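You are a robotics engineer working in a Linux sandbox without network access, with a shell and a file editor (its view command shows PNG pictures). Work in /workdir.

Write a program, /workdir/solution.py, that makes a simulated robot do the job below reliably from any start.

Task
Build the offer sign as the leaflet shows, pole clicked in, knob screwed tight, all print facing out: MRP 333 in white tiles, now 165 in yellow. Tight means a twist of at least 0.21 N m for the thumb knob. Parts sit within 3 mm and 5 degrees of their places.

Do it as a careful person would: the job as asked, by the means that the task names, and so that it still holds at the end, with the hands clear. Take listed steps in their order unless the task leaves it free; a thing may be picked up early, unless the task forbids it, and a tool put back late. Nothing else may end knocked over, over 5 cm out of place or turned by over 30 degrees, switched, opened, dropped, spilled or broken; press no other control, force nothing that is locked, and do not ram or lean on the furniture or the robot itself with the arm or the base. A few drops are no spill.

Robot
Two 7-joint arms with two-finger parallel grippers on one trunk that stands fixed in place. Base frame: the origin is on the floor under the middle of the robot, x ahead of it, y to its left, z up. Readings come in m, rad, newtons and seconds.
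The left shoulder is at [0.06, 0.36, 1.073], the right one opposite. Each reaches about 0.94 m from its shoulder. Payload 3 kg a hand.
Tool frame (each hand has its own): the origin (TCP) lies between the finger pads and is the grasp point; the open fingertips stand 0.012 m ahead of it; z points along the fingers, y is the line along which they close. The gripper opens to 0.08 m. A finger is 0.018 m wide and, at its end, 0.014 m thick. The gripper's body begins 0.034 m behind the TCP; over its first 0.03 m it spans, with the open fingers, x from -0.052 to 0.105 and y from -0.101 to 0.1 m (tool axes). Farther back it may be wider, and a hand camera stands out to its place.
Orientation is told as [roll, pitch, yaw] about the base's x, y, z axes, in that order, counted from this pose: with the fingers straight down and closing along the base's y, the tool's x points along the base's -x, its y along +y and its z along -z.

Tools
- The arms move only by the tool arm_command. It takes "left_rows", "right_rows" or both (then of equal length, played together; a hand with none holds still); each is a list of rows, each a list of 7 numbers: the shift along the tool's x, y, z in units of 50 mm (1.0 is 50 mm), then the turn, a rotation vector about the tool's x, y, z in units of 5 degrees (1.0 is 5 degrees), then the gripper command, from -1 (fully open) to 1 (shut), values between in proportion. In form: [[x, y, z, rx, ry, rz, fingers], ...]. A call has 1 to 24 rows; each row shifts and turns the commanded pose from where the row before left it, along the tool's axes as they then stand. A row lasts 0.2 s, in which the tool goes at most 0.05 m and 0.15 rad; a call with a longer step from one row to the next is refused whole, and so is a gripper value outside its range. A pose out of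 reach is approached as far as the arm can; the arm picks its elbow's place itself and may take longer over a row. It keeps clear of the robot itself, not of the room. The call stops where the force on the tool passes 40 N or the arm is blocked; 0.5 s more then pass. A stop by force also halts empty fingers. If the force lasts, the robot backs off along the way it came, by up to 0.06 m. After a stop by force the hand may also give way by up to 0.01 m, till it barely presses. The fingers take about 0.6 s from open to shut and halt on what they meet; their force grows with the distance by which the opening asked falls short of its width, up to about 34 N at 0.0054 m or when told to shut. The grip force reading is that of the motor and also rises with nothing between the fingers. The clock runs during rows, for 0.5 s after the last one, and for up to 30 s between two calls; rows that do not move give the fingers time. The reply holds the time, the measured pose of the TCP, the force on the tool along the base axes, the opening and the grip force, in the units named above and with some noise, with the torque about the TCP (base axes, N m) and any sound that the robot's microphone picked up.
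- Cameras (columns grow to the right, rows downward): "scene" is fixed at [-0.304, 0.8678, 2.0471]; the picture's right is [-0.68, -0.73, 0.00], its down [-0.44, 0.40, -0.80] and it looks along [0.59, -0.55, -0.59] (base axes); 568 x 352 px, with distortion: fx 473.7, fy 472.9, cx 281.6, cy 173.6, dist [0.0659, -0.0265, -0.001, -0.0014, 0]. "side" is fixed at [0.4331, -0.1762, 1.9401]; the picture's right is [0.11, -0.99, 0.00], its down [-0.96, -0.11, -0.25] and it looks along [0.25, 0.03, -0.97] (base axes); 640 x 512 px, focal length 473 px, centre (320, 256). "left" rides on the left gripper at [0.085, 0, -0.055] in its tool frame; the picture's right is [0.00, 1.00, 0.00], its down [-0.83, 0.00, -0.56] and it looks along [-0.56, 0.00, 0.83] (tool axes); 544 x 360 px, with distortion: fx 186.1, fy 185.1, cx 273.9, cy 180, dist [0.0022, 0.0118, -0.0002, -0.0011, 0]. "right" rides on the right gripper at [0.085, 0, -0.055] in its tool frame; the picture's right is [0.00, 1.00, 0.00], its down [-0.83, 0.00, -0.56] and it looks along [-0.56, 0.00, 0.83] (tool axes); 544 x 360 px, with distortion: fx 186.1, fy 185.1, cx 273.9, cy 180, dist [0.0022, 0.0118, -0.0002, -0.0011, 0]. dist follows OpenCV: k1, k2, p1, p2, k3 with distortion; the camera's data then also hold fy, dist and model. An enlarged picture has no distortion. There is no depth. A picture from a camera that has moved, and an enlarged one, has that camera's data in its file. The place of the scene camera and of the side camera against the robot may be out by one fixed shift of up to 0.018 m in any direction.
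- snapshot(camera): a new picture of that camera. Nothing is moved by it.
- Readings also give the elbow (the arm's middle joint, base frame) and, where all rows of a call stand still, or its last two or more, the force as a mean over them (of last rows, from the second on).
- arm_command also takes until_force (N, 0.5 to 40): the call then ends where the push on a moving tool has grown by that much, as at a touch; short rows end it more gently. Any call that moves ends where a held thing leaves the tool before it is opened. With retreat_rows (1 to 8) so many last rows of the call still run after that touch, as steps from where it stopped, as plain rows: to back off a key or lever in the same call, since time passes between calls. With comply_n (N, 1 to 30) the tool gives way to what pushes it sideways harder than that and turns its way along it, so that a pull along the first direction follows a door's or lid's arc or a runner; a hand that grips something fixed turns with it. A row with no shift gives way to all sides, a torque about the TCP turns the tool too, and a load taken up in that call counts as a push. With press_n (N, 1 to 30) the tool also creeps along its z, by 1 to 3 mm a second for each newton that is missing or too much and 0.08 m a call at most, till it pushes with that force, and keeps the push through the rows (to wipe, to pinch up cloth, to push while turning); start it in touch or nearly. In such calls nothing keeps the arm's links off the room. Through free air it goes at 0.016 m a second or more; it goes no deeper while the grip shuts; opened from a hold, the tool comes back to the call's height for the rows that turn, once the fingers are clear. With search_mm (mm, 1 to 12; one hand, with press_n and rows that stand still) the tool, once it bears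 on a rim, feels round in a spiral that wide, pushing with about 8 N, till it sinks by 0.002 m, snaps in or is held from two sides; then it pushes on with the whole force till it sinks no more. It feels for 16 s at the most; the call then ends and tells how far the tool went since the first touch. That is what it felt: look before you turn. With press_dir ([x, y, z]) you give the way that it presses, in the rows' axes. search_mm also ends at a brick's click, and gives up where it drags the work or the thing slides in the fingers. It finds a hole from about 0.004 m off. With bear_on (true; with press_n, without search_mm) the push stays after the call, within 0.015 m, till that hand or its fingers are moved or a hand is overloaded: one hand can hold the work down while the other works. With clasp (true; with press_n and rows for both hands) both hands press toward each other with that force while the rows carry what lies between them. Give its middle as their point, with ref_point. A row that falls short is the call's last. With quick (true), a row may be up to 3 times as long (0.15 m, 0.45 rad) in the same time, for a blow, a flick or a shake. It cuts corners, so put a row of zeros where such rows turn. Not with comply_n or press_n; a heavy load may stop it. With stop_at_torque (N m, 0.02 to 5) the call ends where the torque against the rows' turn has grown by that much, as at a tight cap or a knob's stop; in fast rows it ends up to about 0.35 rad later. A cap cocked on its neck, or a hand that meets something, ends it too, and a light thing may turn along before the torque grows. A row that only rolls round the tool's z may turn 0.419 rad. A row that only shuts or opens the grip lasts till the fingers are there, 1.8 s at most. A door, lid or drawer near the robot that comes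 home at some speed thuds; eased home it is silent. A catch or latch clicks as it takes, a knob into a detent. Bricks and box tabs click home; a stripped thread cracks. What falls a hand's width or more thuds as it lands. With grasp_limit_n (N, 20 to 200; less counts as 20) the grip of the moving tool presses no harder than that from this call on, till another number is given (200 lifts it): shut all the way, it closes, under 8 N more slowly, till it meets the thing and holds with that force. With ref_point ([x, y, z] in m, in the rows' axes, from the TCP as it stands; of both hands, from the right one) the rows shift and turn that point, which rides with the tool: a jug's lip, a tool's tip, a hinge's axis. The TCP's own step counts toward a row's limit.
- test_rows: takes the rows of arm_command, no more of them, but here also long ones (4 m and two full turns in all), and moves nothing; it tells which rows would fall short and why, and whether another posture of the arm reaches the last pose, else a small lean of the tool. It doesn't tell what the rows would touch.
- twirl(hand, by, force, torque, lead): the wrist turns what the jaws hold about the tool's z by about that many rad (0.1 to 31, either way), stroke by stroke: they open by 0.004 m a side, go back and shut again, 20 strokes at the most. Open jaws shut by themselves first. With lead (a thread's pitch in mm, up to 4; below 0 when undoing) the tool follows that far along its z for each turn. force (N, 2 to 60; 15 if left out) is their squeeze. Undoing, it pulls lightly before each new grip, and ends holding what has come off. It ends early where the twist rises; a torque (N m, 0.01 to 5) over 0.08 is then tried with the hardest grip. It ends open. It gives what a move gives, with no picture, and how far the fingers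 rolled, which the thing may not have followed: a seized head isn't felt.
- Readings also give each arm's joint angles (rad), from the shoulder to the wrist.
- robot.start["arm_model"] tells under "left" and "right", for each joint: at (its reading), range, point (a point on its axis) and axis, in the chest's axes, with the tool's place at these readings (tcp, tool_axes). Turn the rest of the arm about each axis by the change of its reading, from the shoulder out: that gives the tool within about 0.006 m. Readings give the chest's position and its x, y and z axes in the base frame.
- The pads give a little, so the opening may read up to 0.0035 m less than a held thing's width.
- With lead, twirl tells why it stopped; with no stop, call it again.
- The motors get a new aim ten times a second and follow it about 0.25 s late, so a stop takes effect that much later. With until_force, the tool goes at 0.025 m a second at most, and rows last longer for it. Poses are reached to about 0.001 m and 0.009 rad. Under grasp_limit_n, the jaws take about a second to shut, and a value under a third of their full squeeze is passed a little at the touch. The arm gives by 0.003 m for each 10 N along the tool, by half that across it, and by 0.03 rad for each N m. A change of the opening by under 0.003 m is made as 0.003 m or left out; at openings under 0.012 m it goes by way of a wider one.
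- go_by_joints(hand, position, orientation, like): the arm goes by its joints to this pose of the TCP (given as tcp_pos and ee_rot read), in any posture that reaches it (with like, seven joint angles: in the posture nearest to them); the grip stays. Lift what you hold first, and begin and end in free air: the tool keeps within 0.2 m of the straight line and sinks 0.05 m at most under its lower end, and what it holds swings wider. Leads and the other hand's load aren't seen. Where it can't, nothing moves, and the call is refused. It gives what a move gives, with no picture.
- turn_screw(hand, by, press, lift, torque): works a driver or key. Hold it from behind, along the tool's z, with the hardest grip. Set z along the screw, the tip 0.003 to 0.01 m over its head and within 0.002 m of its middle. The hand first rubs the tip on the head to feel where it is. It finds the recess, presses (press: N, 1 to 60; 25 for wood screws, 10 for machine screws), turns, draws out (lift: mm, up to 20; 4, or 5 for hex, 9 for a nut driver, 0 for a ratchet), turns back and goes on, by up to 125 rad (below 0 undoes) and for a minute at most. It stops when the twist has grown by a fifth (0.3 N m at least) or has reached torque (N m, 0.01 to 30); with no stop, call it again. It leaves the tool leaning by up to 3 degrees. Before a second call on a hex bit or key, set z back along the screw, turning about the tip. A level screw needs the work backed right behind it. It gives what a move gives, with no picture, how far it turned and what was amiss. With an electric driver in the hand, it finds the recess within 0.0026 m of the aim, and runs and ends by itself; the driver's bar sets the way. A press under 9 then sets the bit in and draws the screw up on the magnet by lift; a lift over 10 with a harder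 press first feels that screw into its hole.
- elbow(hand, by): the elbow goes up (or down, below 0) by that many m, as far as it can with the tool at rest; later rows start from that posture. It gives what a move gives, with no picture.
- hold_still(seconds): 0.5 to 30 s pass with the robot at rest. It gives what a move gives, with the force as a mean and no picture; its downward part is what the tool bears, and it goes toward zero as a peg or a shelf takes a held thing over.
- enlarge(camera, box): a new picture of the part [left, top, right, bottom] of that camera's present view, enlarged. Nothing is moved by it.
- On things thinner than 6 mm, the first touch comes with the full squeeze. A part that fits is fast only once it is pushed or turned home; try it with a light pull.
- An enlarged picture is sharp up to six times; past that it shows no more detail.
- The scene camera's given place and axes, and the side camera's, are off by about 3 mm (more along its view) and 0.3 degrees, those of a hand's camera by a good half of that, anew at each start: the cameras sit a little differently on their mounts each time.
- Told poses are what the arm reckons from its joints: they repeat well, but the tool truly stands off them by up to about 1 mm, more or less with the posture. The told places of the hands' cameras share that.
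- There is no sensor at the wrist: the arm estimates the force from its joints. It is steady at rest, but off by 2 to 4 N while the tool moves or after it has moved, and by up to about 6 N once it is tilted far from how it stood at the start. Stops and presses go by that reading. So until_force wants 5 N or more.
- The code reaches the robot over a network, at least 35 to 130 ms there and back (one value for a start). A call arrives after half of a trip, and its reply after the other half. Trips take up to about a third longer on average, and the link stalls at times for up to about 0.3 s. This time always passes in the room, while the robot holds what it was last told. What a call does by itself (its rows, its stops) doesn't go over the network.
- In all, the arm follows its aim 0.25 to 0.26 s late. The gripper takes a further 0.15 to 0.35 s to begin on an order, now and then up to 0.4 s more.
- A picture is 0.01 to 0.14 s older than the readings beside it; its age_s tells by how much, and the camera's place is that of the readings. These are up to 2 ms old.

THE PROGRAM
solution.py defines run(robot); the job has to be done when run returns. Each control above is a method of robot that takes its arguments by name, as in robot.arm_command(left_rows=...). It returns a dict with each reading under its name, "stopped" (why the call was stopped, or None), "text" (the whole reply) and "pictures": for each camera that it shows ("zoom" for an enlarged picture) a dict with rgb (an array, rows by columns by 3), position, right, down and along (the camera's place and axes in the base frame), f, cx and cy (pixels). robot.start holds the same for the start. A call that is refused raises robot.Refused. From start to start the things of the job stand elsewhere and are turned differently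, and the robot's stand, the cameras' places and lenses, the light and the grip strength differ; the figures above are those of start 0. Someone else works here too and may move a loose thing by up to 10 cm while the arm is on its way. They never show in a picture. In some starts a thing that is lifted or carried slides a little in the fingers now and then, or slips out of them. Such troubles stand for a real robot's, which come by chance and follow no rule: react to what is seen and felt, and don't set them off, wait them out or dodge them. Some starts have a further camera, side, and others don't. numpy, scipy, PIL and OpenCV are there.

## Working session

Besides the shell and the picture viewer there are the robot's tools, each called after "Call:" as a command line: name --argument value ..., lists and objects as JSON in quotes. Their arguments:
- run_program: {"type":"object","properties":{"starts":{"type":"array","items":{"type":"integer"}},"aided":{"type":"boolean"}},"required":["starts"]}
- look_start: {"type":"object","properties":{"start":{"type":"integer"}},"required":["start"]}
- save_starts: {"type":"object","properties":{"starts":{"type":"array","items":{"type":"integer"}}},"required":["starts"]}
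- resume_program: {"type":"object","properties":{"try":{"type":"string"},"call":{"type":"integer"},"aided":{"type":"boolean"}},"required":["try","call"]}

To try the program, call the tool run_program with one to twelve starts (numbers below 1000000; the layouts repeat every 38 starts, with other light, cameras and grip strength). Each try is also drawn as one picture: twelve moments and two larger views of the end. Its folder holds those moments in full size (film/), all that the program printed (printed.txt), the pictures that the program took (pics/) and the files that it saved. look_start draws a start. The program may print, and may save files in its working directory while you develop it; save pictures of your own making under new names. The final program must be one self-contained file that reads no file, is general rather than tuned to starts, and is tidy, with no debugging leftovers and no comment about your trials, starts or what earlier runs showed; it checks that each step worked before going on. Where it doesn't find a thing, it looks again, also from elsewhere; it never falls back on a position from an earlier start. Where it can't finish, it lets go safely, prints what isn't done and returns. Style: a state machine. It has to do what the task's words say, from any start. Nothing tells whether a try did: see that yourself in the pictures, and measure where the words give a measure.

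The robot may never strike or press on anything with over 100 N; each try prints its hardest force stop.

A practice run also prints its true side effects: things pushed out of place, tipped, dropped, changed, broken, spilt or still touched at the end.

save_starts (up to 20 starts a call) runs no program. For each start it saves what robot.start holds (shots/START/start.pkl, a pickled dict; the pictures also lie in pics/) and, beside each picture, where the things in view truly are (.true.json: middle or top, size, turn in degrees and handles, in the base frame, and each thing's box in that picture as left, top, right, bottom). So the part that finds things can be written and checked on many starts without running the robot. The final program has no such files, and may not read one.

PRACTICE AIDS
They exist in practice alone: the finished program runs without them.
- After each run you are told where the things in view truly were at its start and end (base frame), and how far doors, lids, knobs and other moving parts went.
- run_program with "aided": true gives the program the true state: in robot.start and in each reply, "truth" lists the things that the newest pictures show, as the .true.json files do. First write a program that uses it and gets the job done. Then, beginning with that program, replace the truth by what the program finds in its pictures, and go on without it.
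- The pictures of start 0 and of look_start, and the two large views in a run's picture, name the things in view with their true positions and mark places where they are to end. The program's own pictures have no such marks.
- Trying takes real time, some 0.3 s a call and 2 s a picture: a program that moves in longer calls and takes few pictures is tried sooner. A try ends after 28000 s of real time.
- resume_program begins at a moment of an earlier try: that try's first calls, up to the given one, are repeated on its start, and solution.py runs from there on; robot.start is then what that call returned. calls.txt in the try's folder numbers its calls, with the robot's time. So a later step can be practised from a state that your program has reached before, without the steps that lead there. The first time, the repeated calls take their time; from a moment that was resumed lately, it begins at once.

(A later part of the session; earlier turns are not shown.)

```bash
cd /workdir && cat src/70_eyes.py
```

```text
# ---------------------------------------------------------------------------
# Looking: where to stand, how to find a thing, and how to measure it.
# ---------------------------------------------------------------------------

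HINT = 0.16
SURVEY_STANDS = [(0.52, 0.25), (0.47, 0.36), (0.5, 0.17)]
# How far a thing may stand off its believed pose: mm along, and degrees about, the base axes.
SWAY = {FOOT: ((4, 4, 0.5), (0, 0, 2)), POLE: ((4, 4, 0.7), (0.7, 0.7, 2)), FRAME: ((4, 4, 3), (2, 2, 2)),
        KNOB: ((4, 4, 0.6), (0, 0, 4)), RACK: ((4, 4, 0.5), (0, 0, 1.5)), HOLDER: ((4, 4, 0.5), (0, 0, 1.5)),
        **{shape: ((3, 3, 1), (1, 1, 1.5)) for shape in CARDS}}


def shows(thing, match, expected=True):
    """Whether a match is good enough.  The large parts have many faint edges."""
    if thing.shape.size > 0.1:
        return match.score > (0.28 if expected else 0.36)
    return match.score > (0.33 if expected else 0.5 if thing.fallen else 0.42)


class Eyes:
    """Keeps the world up to date with what the hands' cameras see."""

    def __init__(self, world):
        self.world, self.arms = world, world.arms
        self.chance = np.random.default_rng(0)

    def park(self, arm):
        """Takes an arm to its rest, and there into its usual posture if it has lost that."""
        if arm.contorted():
            with suppress(NoWay):
                arm.go(*self.world.route(arm, nudged(arm.aim, (arm.rest - arm.aim)[:3, 3])))
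            if distance(arm.pose, arm.rest) < 0.15:
                arm.unwind()
        if distance(arm.pose, arm.rest) > 0.02:
            arm.go(*self.world.route(arm, arm.rest))

    def travel(self, arm, goal):
        """Takes an arm to a pose, with the other one out of the way."""
        self.park(self.world.other(arm))
        if arm.contorted():
            self.park(arm)
        arm.go(*self.world.route(arm, goal))

    def stands(self, arms, points, span, slant, yaw, floor, blockers, seen=()):
        """Arms and poses from which a camera shows the points, with the hand above the floor; the best first."""
        world, stands = self.world, []
        target = (points.min(axis=0) + points.max(axis=0)) / 2
        for arm, extra, more_slant, more_yaw in product(arms, (0, 0.06, 0.12), (0, -12, 12, 24), (0, 25, -25, 50, -50)):
            pose = arm.viewpoint(target, span + extra, (slant + more_slant) * DEG, (yaw + more_yaw) * DEG)
            if arm.reaches(pose, 0.015) and world.lowest(arm, pose) > floor:
                eye = arm.camera(pose)[:3, 3]
                covered = np.any([shape.hides(place, eye, points) for shape, place in blockers], axis=0).mean()
                alike = sum(np.linalg.norm(unit(view.eye - target) - unit(eye - target)) < 0.35 for view in seen)
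                cost = (2 * covered + alike + 4 * extra + abs(more_slant) / 100 + abs(more_yaw) / 200
                        + 0.4 * distance(arm.pose, pose) + 0.5 * bool(world.load_of(arm)))
                stands.append((cost, arm, pose))
        return [stand[1:] for stand in sorted(stands, key=lambda stand: stand[0])]

    def stand_over(self, points, span, slant=32, yaw=0, floor=0.0, hidden=(), seen=()):
        """Brings a camera to where it shows the points well, and otherwise than the views seen.  Gives its arm."""
        world = self.world
        for arm, pose in self.stands(self.arms, points, span, slant, yaw, floor, world.bodies(*hidden), seen):
            if world.room(arm, pose, max(arm.gap, arm.opening)) > SAFE_GAP - MM:
                self.travel(arm, pose)
                return arm
        raise NoWay("no camera can be brought there")

    def view_of(self, thing):
        """A view of a thing from close by, and of a card's face.  If need be, a camera is brought there."""
        def shows_well(arm):
            sight = carry(invert(thing.pose), arm.camera()[:3, 3]) - thing.shape.middle
            edge_on = thing.shape in CARDS and abs(unit(sight)[1]) < 0.35
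            return np.linalg.norm(sight) < 0.4 and arm.faces(thing.corners) and not edge_on

        near = sorted(filter(shows_well, self.arms), key=lambda arm: distance(arm.camera(), thing.pose))
        arm = near[0] if near else self.stand_over(thing.corners, 0.14 + thing.shape.size, 45, hidden=[thing])
        return self.look_past(arm, thing.corners, 0.02)

    def look_past(self, arm, points, margin):
        """A view of the points, in which the other hand may stand."""
        view, other = arm.look_at(points, margin), self.world.other(arm)
        view.blockers += [(finger_shape(round(other.gap / MM)), other.pose), (HAND, other.pose)]
        return view

    def side_view(self, holder, seat):
        """The other camera's view of a held part over its seat, set right by the seat's base; or None.

        A part can slide only between the pads, so the view is taken along the line on which the fingers close."""
        world = self.world
        arm, part, base = world.other(holder), world.load_of(holder), seat.base
        across = holder.pose[:3, 1] * np.sign(holder.pose[:3, 1] @ (1, -arm.handedness, 0))
        yaw = float(np.clip(math.atan2(across[1], across[0]) / DEG, -65, 65))
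        points = np.vstack([part.edges_near(seat.mouth, 0.2 if part is world.pole else 0.08), base.edges_near(seat.mouth, 0.04)])
        blockers = world.bodies(part) + world.arm_bodies(holder, holder.pose, holder.gap)
        stands = [pose for _, pose in self.stands([arm], points, 0.27, 60, yaw, 0.0, blockers)]
        for pose in islice((pose for pose in stands if world.leeway(arm, pose, arm.gap) > SAFE_GAP - MM), 3):
            with suppress(NoWay):
                arm.go(*world.route(arm, pose))
                view = self.look_past(arm, points, 0.02)
                freedom = np.hstack([freedoms(view.camera, (4, 4, 0.5)), freedoms(rotation=(0.5, 0.5, 0.7))])
                match = self.match(base, [view], freedom, seat.mouth)
                if shows(base, match):
                    view.camera = nudged(view.camera, seat.mouth - carry(match.pose @ invert(base.pose), seat.mouth))
                    return view
        return None

    def sway(self, thing, share=1.0):
        move, rotation = SWAY[thing.shape]
        if thing is self.world.frame and self.world.knob.fast:
            move, rotation = (4, 4, 1.5), (0.5, 0.5, 2)
        return freedoms(np.eye(4), move, rotation) * share

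    def match(self, thing, views, freedom, pivot=None):
        world = self.world
        parts = world.family(thing) if thing is world.rack else [thing]
        return fit(world.whole(thing) if parts[1:] else thing.shape, thing.pose, views, freedom, world.bodies(*parts), pivot)

    def measure(self, thing, views, freedom):
        """Fits a thing's pose to the views; gives whether it showed in them."""
        match = self.match(thing, views, freedom)
        if shows(thing, match):
            thing.pose = match.pose
        return shows(thing, match)

    def hidden(self, thing, views):
        return exposure(thing.shape, thing.pose, views, self.world.bodies(thing))[0] < 0.3

    def require(self, thing, views, freedom):
        """Measures a thing, unless others hide it.  If it does not show, it or what it sits in has to be looked for."""
        if self.measure(thing, views, freedom):
            thing.misses = 0
        elif not self.hidden(thing, views):
            thing.misses += 1
            if thing.misses % 2 or not thing.fast:
                if thing.misses % 2 == 0 and thing.seat:
                    thing.lose()
                thing.root.sure = False
                raise Setback(f"the {thing.name} is not where it was")
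        if thing.fallen and thing.shape in CARDS:
            pose = oriented(thing.shape, thing.pose, views, self.world.bodies(thing))
            if angle_between(pose, thing.pose) > 1:
                thing.attach(None, pose)
                raise Setback(f"the {thing.name} is the other way round")

    def observe(self, arm, thing, share=1.0):
        freedom = self.sway(thing, share)
        if thing.shape in CARDS and abs(arm.pose[:3, 1] @ thing.pose[:3, 1]) > 0.7:
            freedom = freedoms(thing.pose, (0.8, 3, 0.6), (1, 0.4, 1.5)) * share
        self.require(thing, [arm.look_at(thing.corners)], freedom)

    def observe_load(self, arm, views):
        """Measures how a part sits between the fingers.  It is taken to have slid only where that shows clearly."""
        part, tool = self.world.load_of(arm), arm.pose
        fit_from = partial(fit, part.shape, views=views, others=self.world.bodies(part), pivot=tool[:3, 3])
        play = 2.5 if views[1:] else 0.8
        held = fit_from(part.pose, freedom=freedoms(tool, (play, 0.6, play), (0.6, 1.2, 0.6)))
        for most in (21, 84):
            slid = max((fit_from(tool @ turn(EY, angle * DEG) @ part.offset, freedom=freedoms(tool, (7, 0.7, 7), (0.7, 4, 0.7)))
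                        for angle in range(-most, most + 1, 7)), key=lambda match: match.score)
            match = slid if slid.score > held.score + 0.04 else held
            if match.score > 0.45:
                break
        if not shows(part, match):
            raise Setback(f"the {part.name} does not show in the hand")
        part.pose = match.pose

    def find(self, thing, spots, views):
        """The best match round the spots for a thing with all that sits in it."""
        world = self.world
        levels = (TABLE_TOP,) if thing in (world.rack, world.holder, world.foot) else LEVELS
        return find(world.whole(thing), ways_to_rest(thing.shape, thing.fallen), [spot[:2] for spot in spots], views,
                    world.bodies(*world.family(thing)), levels)

    def survey(self):
        """Finds the rack, by it the station, and roughly the other large things."""
        world = self.world
        for x, y in SURVEY_STANDS:
            views = []
            for arm in self.arms:
                arm.go(shift(x, arm.handedness * y, 1.17) @ turn(EY, -15 * DEG) @ DOWN)
                views += [arm.look_at([(ahead, arm.handedness * (y + aside), 0.93) for ahead in (0.55, 0.9)
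                                       for aside in band], 0) for band in ((-0.3, 0.03), (-0.03, 0.3))]
            rack = self.find(world.rack, list(product(np.arange(0.5, 0.9, CELL), np.arange(0, 0.56, CELL))), views)
            if rack.score > 1.5 * HINT:
                break
        else:
            raise Setback("the tile rack is nowhere to be seen")
        world.station.pose = world.rack.pose = rack.pose
        spots = world.table_spots(np.arange(0.2, 0.93, CELL), np.arange(-0.06, 0.27, CELL))
        for thing in (world.holder, world.foot, world.frame):
            match = self.find(thing, spots, views)
            if match.score > HINT:
                thing.pose = match.pose

    def glimpse(self, thing, target, slant, yaw):
        """Looks from afar round a point of the table, and gives the best match."""
        world = self.world
        whole, floor = world.whole(thing), self.floor_over(thing)
        spots = np.array([(target[0] + x, target[1] + y, HOLDER_TOP) for x, y in product((-CELL, 0, CELL), repeat=2)])
        arm = self.stand_over(spots + 0.015 * EZ, 0.27, slant, yaw, floor, world.family(thing))
        return self.find(thing, spots, [arm.look_at(np.vstack([spots, spots + whole.size * EZ]), 0.03 + whole.size / 3)])

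    def floor_over(self, thing):
        """A height above which a hand cannot touch the thing, wherever it stands."""
        return FOOT_TOP + self.world.whole(thing).corners[:, 2].max() + 0.012

    def confirm(self, thing, pose, slant, yaw):
        """Looks closely at where a thing seems to be.  Gives whether it is there."""
        world = self.world
        family, whole = world.family(thing), world.whole(thing)
        corners = carry(pose, whole.corners)
        arm = self.stand_over(corners, 0.13 + 0.7 * whole.size, slant, yaw, self.floor_over(thing), family)
        match = self.find(thing, [carry(pose, thing.shape.middle)], [arm.look_at(corners, 0.025)])
        if match.score > HINT:
            view = arm.look_at(carry(match.pose, whole.corners))
            pose = oriented(thing.shape, match.pose, [view], world.bodies(*family))
            match = fit(whole, pose, [view], self.sway(thing), world.bodies(*family))
        if shows(thing, match, expected=False):
            thing.pose, thing.sure = match.pose, True
        return thing.sure

    def look_for(self, thing, target, slant, yaw):
        """Gives whether a thing is found round a point.  If it is gone from where it just was, it is near."""
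        with suppress(NoWay):
            for _ in range(2):
                match = self.glimpse(thing, target, slant, yaw)
                if match.score > HINT and self.confirm(thing, match.pose, slant, yaw):
                    return True
                if match.score < 2 * HINT:
                    break
                target = carry(match.pose, thing.shape.middle)
        return False

    def views_round(self, thing, points, span, margin):
        """Views of the points from up to three sides."""
        views = []
        for slant, yaw in ((14, 0), (38, 45), (38, -45)):
            with suppress(NoWay):
                arm = self.stand_over(points, span, slant, yaw, self.floor_over(thing), [thing], views)
                views.append(arm.look_at(points, margin))
        return views

    def look_round(self, part, target):
        """Gives whether a fallen part is found round a point: first from afar, then closely where it seems to be."""
        shape, others, chance = part.shape, self.world.bodies(part), self.chance
        area = np.array([(target[0] + x, target[1] + y, HOLDER_TOP + 0.015) for x, y in product((-0.1, 0, 0.1), repeat=2)])
        views, tried = self.views_round(part, area, 0.3, 0.06 + shape.size / 3), []
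        for rough in tumble(shape, scatter(shape, target, 0.18, views, chance), views, others, chance) if views else ():
            middle = carry(rough.pose, shape.middle)
            if rough.score > 1.3 * HINT and len(tried) < 2 and all(np.linalg.norm(middle - each) > 0.03 for each in tried):
                tried.append(middle)
                close = self.views_round(part, carry(rough.pose, shape.corners), 0.13 + 0.7 * shape.size, 0.025) or views
                poses = varied(shape, middle[None], rough.pose[None, :3, :3], 12000, 15 * MM, chance)
                for pose, score in tumble(shape, poses, close, others, chance)[:1]:
                    match = fit(shape, pose, close, slack(shape, pose) / 2, others)
                    if score > 2 * HINT and shows(part, match, expected=False):
                        part.pose, part.sure = laid_flat(shape, match.pose), True
                        return True
        return False

    def look_in(self, part, seat):
        """Gives whether a part that was lost sits in this seat."""
        world = self.world
        with world.supposing():
            part.attach(seat.base, seat.offsets[0], seat)
            there = self.measure(part, [self.view_of(part)], freedoms(move=(2, 2, 6), rotation=(2, 2, 2)))
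            offset = part.offset
        if there:
            part.attach(seat.base, offset, seat)
        return there

    def hunt(self, thing, most=None):
        """Looks for a thing round where it was, and then all over the table, from several sides."""
        world = self.world
        for arm in self.arms:
            lack = self.floor_over(thing) - world.lowest(arm, arm.pose)
            if lack > 0:
                with suppress(NoWay):
                    arm.go(*world.route(arm, arm.within_reach(raised(arm.pose, lack))))
        hint = thing.middle if thing.known else carry(world.station.pose, (0.7, 0.05, 0))
        by_nearness = partial(sorted, key=lambda spot: np.linalg.norm(spot - hint))
        table = by_nearness(world.table_spots(np.arange(-0.18, 0.95, 0.22), (-0.02, 0.18)))
        sides = ((30, 0), (10, 0), (26, 45), (26, -45))
        looks = [(self.look_for, hint, *side) for side in sides if thing.known]
        if thing.fallen:
            areas = by_nearness(world.table_spots(np.arange(-0.2, 0.9, 0.26), [0.04]))
            looks = [(self.look_round, hint), *looks[:2], *((self.look_round, area) for area in areas)]
        looks += [(self.look_for, spot, *side) for spots in (table[:5], table[5:]) for side in sides for spot in spots]
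        return any(look(thing, *where) for look, *where in looks[:most])

    def read_tiles(self, slant):
        """Reads the digits of the tiles in the rack."""
        world = self.world
        tiles = [tile for tile in world.tiles if tile.base is world.rack]
        arm = self.stand_over(np.vstack([tile.corners for tile in tiles]), 0.22, slant, hidden=world.family(world.rack))
        for shape in TILES:
            row = [tile for tile in tiles if tile.shape is shape]
            view = arm.look_at(np.vstack([tile.corners for tile in row]))
            for tile in row:
                match = self.match(tile, [view], self.sway(tile, 0.6))
                if shows(tile, match):
                    tile.digit = read_digit(shape, match.pose, view) or tile.digit
```

```bash
cd /workdir && cat src/90_job.py
```

```text
# ---------------------------------------------------------------------------
# The job: a state machine.  Each state does one thing and gives the next one.
# ---------------------------------------------------------------------------

NOW_PRICE, MRP = "165", "333"
SETBACKS_PER_STEP, MOVES_PER_STEP, MOST_DRAGS = 12, 20, 4

Step = namedtuple("Step", "name seat digit")


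class Job:
    def __init__(self, robot):
        self.arms = [Arm(robot, "left"), Arm(robot, "right")]
        self.world = world = World(self.arms)
        self.eyes = Eyes(world)
        self.steps = [
            Step("pole clicked into the foot", Seat(world.foot, POLE, at(POLE_IN_FOOT), 36.0), None),
            Step("frame on the pole", Seat(world.pole, FRAME, at(FRAME_ON_POLE), 57.2, tip=SLEEVE_MOUTH), None),
            Step("knob screwed tight", Seat(world.frame, KNOB, at(KNOB_ON_FRAME), 7.6), None),
            *[Step(f"yellow {digit} in the now row", Seat(world.frame, YELLOW_TILE, at(place), SLOT_DEPTH), digit)
              for digit, place in zip(NOW_PRICE, YELLOW_SLOTS)],
            *[Step(f"white {digit} in the MRP row", Seat(world.frame, WHITE_TILE, at(place), SLOT_DEPTH), digit)
              for digit, place in zip(MRP, WHITE_SLOTS)],
            Step("name plate in the frame", Seat(world.frame, PLATE, at(PLATE_SLOT), SLOT_DEPTH), None),
            Step("disc in the frame", Seat(world.frame, DISC, at(DISC_SLOT), SLOT_DEPTH), None)]
        self.step = self.move = self.pull = self.trying = self.taken_at = self.taken_from = None
        self.foot_placed = self.knob_sought = False
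        self.setbacks, self.moves, self.misfits, self.drags = Counter(), Counter(), Counter(), 0

    def run(self):
        state = self.calibrate
        while state:
            try:
                state = state()
            except Setback as setback:
                print(f"Setback: {setback}.")
                state = self.after_setback(state)
        undone = [step.name for step in self.steps if not self.done(step)]
        print("Not done: " + "; ".join(undone) + "." if undone else "The sign is built.")

    def after_setback(self, state):
        if state == self.finish:
            return None
        if state == self.give_up:
            return self.finish
        self.setbacks[self.step] += 1
        return self.give_up if self.setbacks[self.step] > SETBACKS_PER_STEP + 2 else self.recover

    def done(self, step):
        part = self.world.occupant(step.seat)
        return bool(part and part.fast)

    def candidates(self, step):
        """The parts that may go into a step's seat."""
        taken = [other.seat for other in self.steps if other is not step]
        return [thing for thing in self.world.things
                if thing.shape is step.seat.shape and thing.digit == step.digit and thing.seat not in taken]

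    # Getting ready

    def calibrate(self):
        for arm in self.arms:
            for _ in range(4):
                if arm.calibrate():
                    break
                arm.go(nudged(arm.aim, (-0.04, 0.03 * arm.handedness, 0.01)))
        return self.choose

    def choose(self):
        """Decides what comes next."""
        world, self.trying = self.world, None
        if not world.station.known:
            return self.survey
        world.true_up()
        self.step = next((step for step in self.steps if not self.done(step)), None)
        parts = self.candidates(self.step) if self.step else []
        for thing in (world.rack, world.holder, world.foot, world.frame, *parts):
            if not thing.root.sure:
                return partial(self.search, thing.root)
        if any(world.load_of(arm) for arm in self.arms):
            self.replan()
            return self.carry
        if self.step is None:
            return self.inspect
        if world.occupant(self.step.seat):
            return self.secure
        if not all(self.candidates(step) for step in self.steps):
            return self.read_tiles
        if not self.foot_placed and self.drags < MOST_DRAGS:
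            return self.plan_pull
        return self.plan_move

    def plan_move(self):
        """Plans for a fallen part first."""
        world, seat, parts = self.world, self.step.seat, self.candidates(self.step)
        parts = [part for part in parts if part.fallen] or parts
        self.moves[self.step] += 1
        if self.moves[self.step] > MOVES_PER_STEP:
            return self.give_up
        self.move = next_move(world, parts, seat) or clearing_move(world, parts, seat)
        if not self.move:
            parts[0].root.sure = False
            raise Setback(f"no hand can bring the {parts[0].name} to its place")
        return self.approach

    def replan(self):
        """Plans anew for the part in the hand, as it now sits there.  Gives whether it goes to another place."""
        move = self.move
        if move.part.shape is self.step.seat.shape:
            self.move = next_move(self.world, [move.part], self.step.seat) or move
        before, after = (each.seat.goal(each.offset) for each in (move, self.move))
        return distance(before, after) > 5 * MM or angle_between(before, after) > 5 * DEG

    def survey(self):
        self.eyes.survey()
        return self.choose

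    def search(self, thing):
        world = self.world
        seats = (self.move.seat, self.taken_from) if self.move and thing is self.move.part else ()
        if any(self.eyes.look_in(thing, seat) for seat in seats
               if seat and seat.base is not world.station and not world.occupant(seat)):
            return self.choose
        if not self.eyes.hunt(thing):
            print(f"The {thing.name} is nowhere to be seen.")
            return self.give_up
        return self.choose

    def read_tiles(self):
        for slant in (42, 54, 32):
            self.eyes.read_tiles(slant)
            if all(tile.digit for tile in self.world.tiles):
                break
        if not all(self.candidates(step) for step in self.steps):
            self.world.rack.sure = False
            raise Setback("a digit is missing from the rack")
        return self.choose

    def plan_pull(self):
        """Draws the foot nearer, if the hands could not build the sign where it stands."""
        world, foot = self.world, self.world.foot
        if not self.knob_sought:
            self.knob_sought = True
            self.eyes.hunt(world.knob, 10)
        trials = []
        for pull in foot_pulls(world)[:16]:
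            move = Relay(world, foot, [], [world.bare_place(FOOT, nudged(foot.pose, pull))], GRIPS[FOOT]).first_move()
            if move or not pull.any():
                trials.append((self.rehearse(pull), pull, move))
                if trials[-1][0] == 0:
                    break
        if not trials:
            raise Setback("the foot cannot be brought within reach")
        _, self.pull, self.move = min(trials, key=lambda trial: trial[0])
        self.foot_placed = not self.pull.any()
        return self.choose if self.foot_placed else self.approach

    def rehearse(self, pull):
        """How many steps could not be planned once the foot is pulled so far."""
        world, failures = self.world, 0
        with world.supposing():
            world.foot.pose = nudged(world.foot.pose, pull)
            for step in self.steps:
                while not world.occupant(step.seat):
                    parts = self.candidates(step)
                    move = next_move(world, parts, step.seat, makeshift=False) if parts[0].known else None
                    if move:
                        world.set_in(move.part, move.seat, move.offset)
                    else:
                        failures += parts[0].known
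                        world.set_in(parts[0], step.seat, step.seat.offsets[0])
        return failures

    # Moving a part

    def approach(self):
        """Comes over the part and measures it from ever nearer."""
        _, arm, part, each, _, _ = self.move
        self.trying = part.pose @ each.pose
        self.eyes.travel(arm, arm.within_reach(drawn_back(part.pose @ each.pose, 0.06), 0.01))
        arm.set_opening(each.opening)
        self.eyes.observe(arm, part)
        if part.digit and not part.fallen:
            if read_digit(part.shape, part.pose, arm.look_at(part.corners)) not in (part.digit, None):
                part.root.sure = False
                raise Setback(f"the {part.name} bears another digit")
        arm.go(arm.within_reach(drawn_back(part.pose @ each.pose, 0.018), 0.003), stride=0.015)
        self.eyes.observe(arm, part, 0.5)
        return self.grasp

    def lower_fingers(self, arm, end, feel):
        """Lowers the open fingers to a pose, or to a touch just short of it.  Gives whether they got there."""
        start = drawn_back(end, 0.012 + feel)
        arm.settle(start)
        down = unit((end - start)[:3, 3])
        if not arm.creep(down * (down @ (end - arm.pose)[:3, 3]), 8, stride=0.002 if feel else 0.004):
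            return True
        there = distance(arm.pose, end) < 3 * MM + feel / 3
        if not (there and feel):
            arm.creep(-down * (MM if there else 6 * MM))
        return there

    def grasp(self):
        """Lowers the fingers round the part and takes it.  In a narrow gap they try a little to each side."""
        _, arm, part, each, _, _ = self.move
        target = part.pose @ each.pose
        asides = (0, 0.7, -0.7, 0) if each.opening - each.width < 6 * MM else (0,)
        if not any(self.lower_fingers(arm, drawn_back(target @ at((0, aside, 0)), -each.feel), each.feel) for aside in asides):
            part.root.sure = False
            raise Setback(f"the fingers met something over the {part.name}")
        arm.grip = each
        arm.set_opening(0.0)
        if not arm.holds():
            part.root.sure = False
            raise Setback(f"the fingers did not close on the {part.name}")
        if part is self.world.foot:
            return self.drag
        self.taken_at, self.taken_from = arm.pose, part.seat
        lift, miss = part.lift, (invert(arm.pose) @ target)[:3, 3]
        part.attach(arm, shift(miss[0], 0, miss[2]) @ invert(each.pose))
        arm.heard_snap = False
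        if arm.creep(lift * EZ, 30, stride=0.006):
            raise Setback(f"the {part.name} did not come free")
        return self.carry

    def drag(self):
        """Draws the foot over the table.  It lags behind the fingers, so it is looked for anew."""
        arm, foot = self.move.arm, self.world.foot
        start, self.drags = arm.pose, self.drags + 1
        arm.creep(self.pull + 5 * MM * unit(self.pull), 30, stride=0.006)
        foot.pose = nudged(foot.pose, (arm.pose - start)[:3, 3] * (1, 1, 0))
        arm.set_opening(self.move.grip.opening)
        arm.creep(0.05 * EZ, stride=0.02)
        foot.sure = False
        return self.choose

    def tool_goal(self, height):
        """The pose of the tool that holds the part so far above the end of its seat."""
        move = self.move
        return raised(move.seat.goal(move.offset), height) @ invert(move.part.offset)

    def carry(self):
        _, arm, part, _, seat, _ = self.move
        self.trying = self.tool_goal(0.0)
        self.eyes.travel(arm, arm.within_reach(self.tool_goal(seat.entry + 0.015), 0.003))
        if not arm.holds():
            raise Setback(f"the {part.name} has left the fingers")
        return self.align

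    def align(self):
        """Measures the seat and the part in the hand, and brings the one right over the other."""
        _, arm, part, each, seat, _ = self.move
        base, views = seat.base, [arm.look_at(part.corners, 0.01)]
        if base is not self.world.station:
            both = [*views, arm.look_at(base.edges_near(seat.mouth, 0.11))]
            self.eyes.require(base, both, self.eyes.sway(base, 0.6))
            if self.eyes.hidden(base, both) or part.shape is not FRAME and (not each.short or self.setbacks[self.step]):
                views += filter(None, [self.eyes.side_view(arm, seat)])
        before = part.corners
        self.eyes.observe_load(arm, views)
        if np.abs(part.corners - before).max() > 5 * MM and self.replan():
            return self.carry
        goal = self.tool_goal(seat.entry + 0.004)
        arm.go(goal, stride=0.008)
        arm.settle(goal, carry(part.offset, seat.tip))
        return self.insert

    def height(self):
        """How far the held part is above the end of its seat."""
        move = self.move
        return carry(move.part.pose, move.seat.tip)[2] - carry(move.seat.goal(move.offset), move.seat.tip)[2]

    def insert(self):
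        """Lowers the part into its seat.  The frame feels its way on if it lands on the rim."""
        _, arm, part, each, seat, _ = self.move
        short = min(each.short, seat.entry)
        end = KNOB_LOOSE * MM if seat.base is self.world.frame and part.shape is KNOB else short
        beyond = 0.0 if short else 4 * MM
        arm.creep((end - beyond - self.height()) * EZ, 7 if part.shape in (KNOB, *TILES) else 12, stride=0.0025)
        if self.height() > end + 3 * MM and part.shape is FRAME:
            arm.press(9, search_mm=4)
            arm.ease()
        if self.height() > end + 3 * MM:
            raise Setback(f"the {part.name} did not go in")
        return self.click if seat.base is self.world.foot else self.release

    def click(self):
        """Presses the pole until its catch is heard."""
        arm = self.move.arm
        for extra in (4, 7, 9, 9):
            if not arm.heard_snap:
                arm.press(30)
            if not arm.heard_snap:
                arm.creep(-0.008 * EZ, extra, stride=0.001)
            arm.ease()
        if not arm.heard_snap:
            raise Setback("the pole did not click")
        return self.release

    def release(self):
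        _, arm, part, each, seat, offset = self.move
        arm.set_opening(each.width + RELEASE)
        self.world.set_in(part, seat, offset)
        arm.rise()
        return self.secure if seat is self.step.seat else self.choose

    # Making a part fast

    def secure(self):
        """Chooses how to make the part in the seat fast.  One that keeps sitting badly is put in anew."""
        seat = self.step.seat
        part = self.world.occupant(seat)
        if part.shape is KNOB:
            return self.tighten
        if self.misfits[seat] >= 2:
            self.misfits[seat] = 0
            self.move = next_move(self.world, [part], seat)
            if self.move:
                return self.approach
        return self.press_home if part.shape in TILES or part.shape in CARDS and self.misfits[seat] else self.verify

    def tighten(self):
        """Runs the knob down with a light grip, then tightens it with a firm one."""
        world, seat = self.world, self.step.seat
        knob = world.occupant(seat)
        arm, stand = twirl_stand(self.arms, seat.goal(knob.offset))
        self.eyes.travel(arm, arm.within_reach(raised(stand, 0.03), 0.006))
        arm.set_opening(0.046)
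        view = arm.look_at(knob.corners, 0.02)
        self.eyes.require(world.frame, [view, arm.look_at(world.frame.corners)], self.eyes.sway(world.frame, 0.6))
        knob.offset = raised(seat.offsets[0], KNOB_LOOSE * MM / 2)
        self.eyes.require(knob, [view], freedoms(move=(1, 1, 4)))
        stand = nudged(stand, carry(knob.pose, (0, 0, KNOB_GRASP * MM)) - stand[:3, 3])
        arm.settle(raised(stand, 0.012))
        if arm.creep(stand[:3, 3] - arm.pose[:3, 3], 8):
            raise Setback("the fingers met something over the knob")
        for _ in range(3):
            if arm.twirl(20, 15, 0.3):
                break
        stops_felt = 0
        for _ in range(6):
            stops_felt += arm.twirl(0.8, 60, 0.4)
            if stops_felt == 2:
                break
        arm.set_opening(0.046)
        arm.rise()
        if stops_felt < 2:
            raise Setback("the knob did not come tight")
        return self.verify

    def press_home(self):
        """Pushes a card to the end of its slot with the shut fingertips."""
        arm, stand = pressing_stand(self.world, self.world.occupant(self.step.seat))
        self.eyes.travel(arm, arm.within_reach(raised(stand, 0.028), 0.003))
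        arm.set_opening(0.0)
        arm.go(raised(stand, 0.014), stride=0.008)
        arm.creep(-0.018 * EZ, 12, stride=0.003)
        arm.rise()
        arm.set_opening(0.046)
        return self.verify

    def verify(self):
        """Looks whether the part sits home."""
        seat, eyes = self.step.seat, self.eyes
        part = self.world.occupant(seat)
        part.offset = seat.nearest(part.offset)
        view = eyes.view_of(part)
        eyes.measure(seat.base, [view], eyes.sway(seat.base, 0.5))
        eyes.require(part, [view], freedoms(move=(1.5, 1.5, 3), rotation=(1.5, 1.5, 1)))
        aside, above, angle = seat.misfit(part.offset)
        if aside > 3.5 * MM or above > 2.5 * MM or angle > 4.5 * DEG:
            self.misfits[seat] += 1
            raise Setback(f"the {part.name} does not sit home")
        part.fast = True
        return self.choose

    def inspect(self):
        """Looks from the front whether all is still in the sign."""
        world, eyes = self.world, self.eyes
        sign = world.family(world.frame.root)
        arm = eyes.stand_over(np.vstack([thing.corners for thing in sign[2:]]), 0.24, 50, hidden=sign)
        eyes.observe(arm, world.frame)
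        for step in self.steps[3:]:
            card = world.occupant(step.seat)
            card.fast = eyes.measure(card, [arm.look_at(card.corners, 0.015)], eyes.sway(card))
            if not card.fast:
                raise Setback(f"the {card.name} does not show in the sign")
        return self.finish

    # Setbacks and the end

    def recover(self):
        """Takes stock of the hands and draws them up, clear of the work."""
        world = self.world
        for arm in self.arms:
            arm.read(arm.call("hold_still", seconds=0.5))
            arm.aim, part = arm.pose, world.load_of(arm)
            if part and not arm.holds():
                self.write_off(part)
            if not world.load_of(arm) and arm.opening == 0 and arm.gap > 1.5 * MM:
                arm.set_opening(min(arm.gap + RELEASE, FULL_OPENING))
            for _ in range(6):
                if world.room(arm, arm.pose, arm.gap) > 8 * MM or arm.creep(0.012 * EZ, 20, stride=0.006):
                    break
        if self.trying is not None:
            self.move.arm.failures.append(self.trying)
        return self.give_up if self.setbacks[self.step] > SETBACKS_PER_STEP else self.choose

    def write_off(self, part):
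        """A part that has left the fingers is taken to lie on the table, a little way back."""
        back = (self.taken_at - part.base.pose)[:3, 3]
        x, y, _ = part.middle + unit(back) * min(np.linalg.norm(back), 0.06)
        part.lose()
        part.pose, self.trying = shift(x, y, TABLE_TOP) @ ways_to_rest(part.shape)[0], self.taken_at

    def give_up(self):
        """Sets down what a hand still holds, if it can where it was taken."""
        for arm in self.arms:
            part = self.world.load_of(arm)
            if part:
                with suppress(Setback):
                    self.eyes.travel(arm, raised(self.taken_at, 0.05))
                if arm.creep((TABLE_TOP - arm.pose[2, 3]) * EZ, 7):
                    arm.set_opening(min(arm.gap + RELEASE, FULL_OPENING))
                    part.lose()
                    arm.creep(0.04 * EZ, 20, stride=0.01)
        return self.finish

    def finish(self):
        """Takes the hands clear of the work."""
        for arm in self.arms:
            try:
                self.eyes.park(arm)
            except Setback:
                arm.creep(0.06 * EZ, 20, stride=0.01)


def run(robot):
    Job(robot).run()
```

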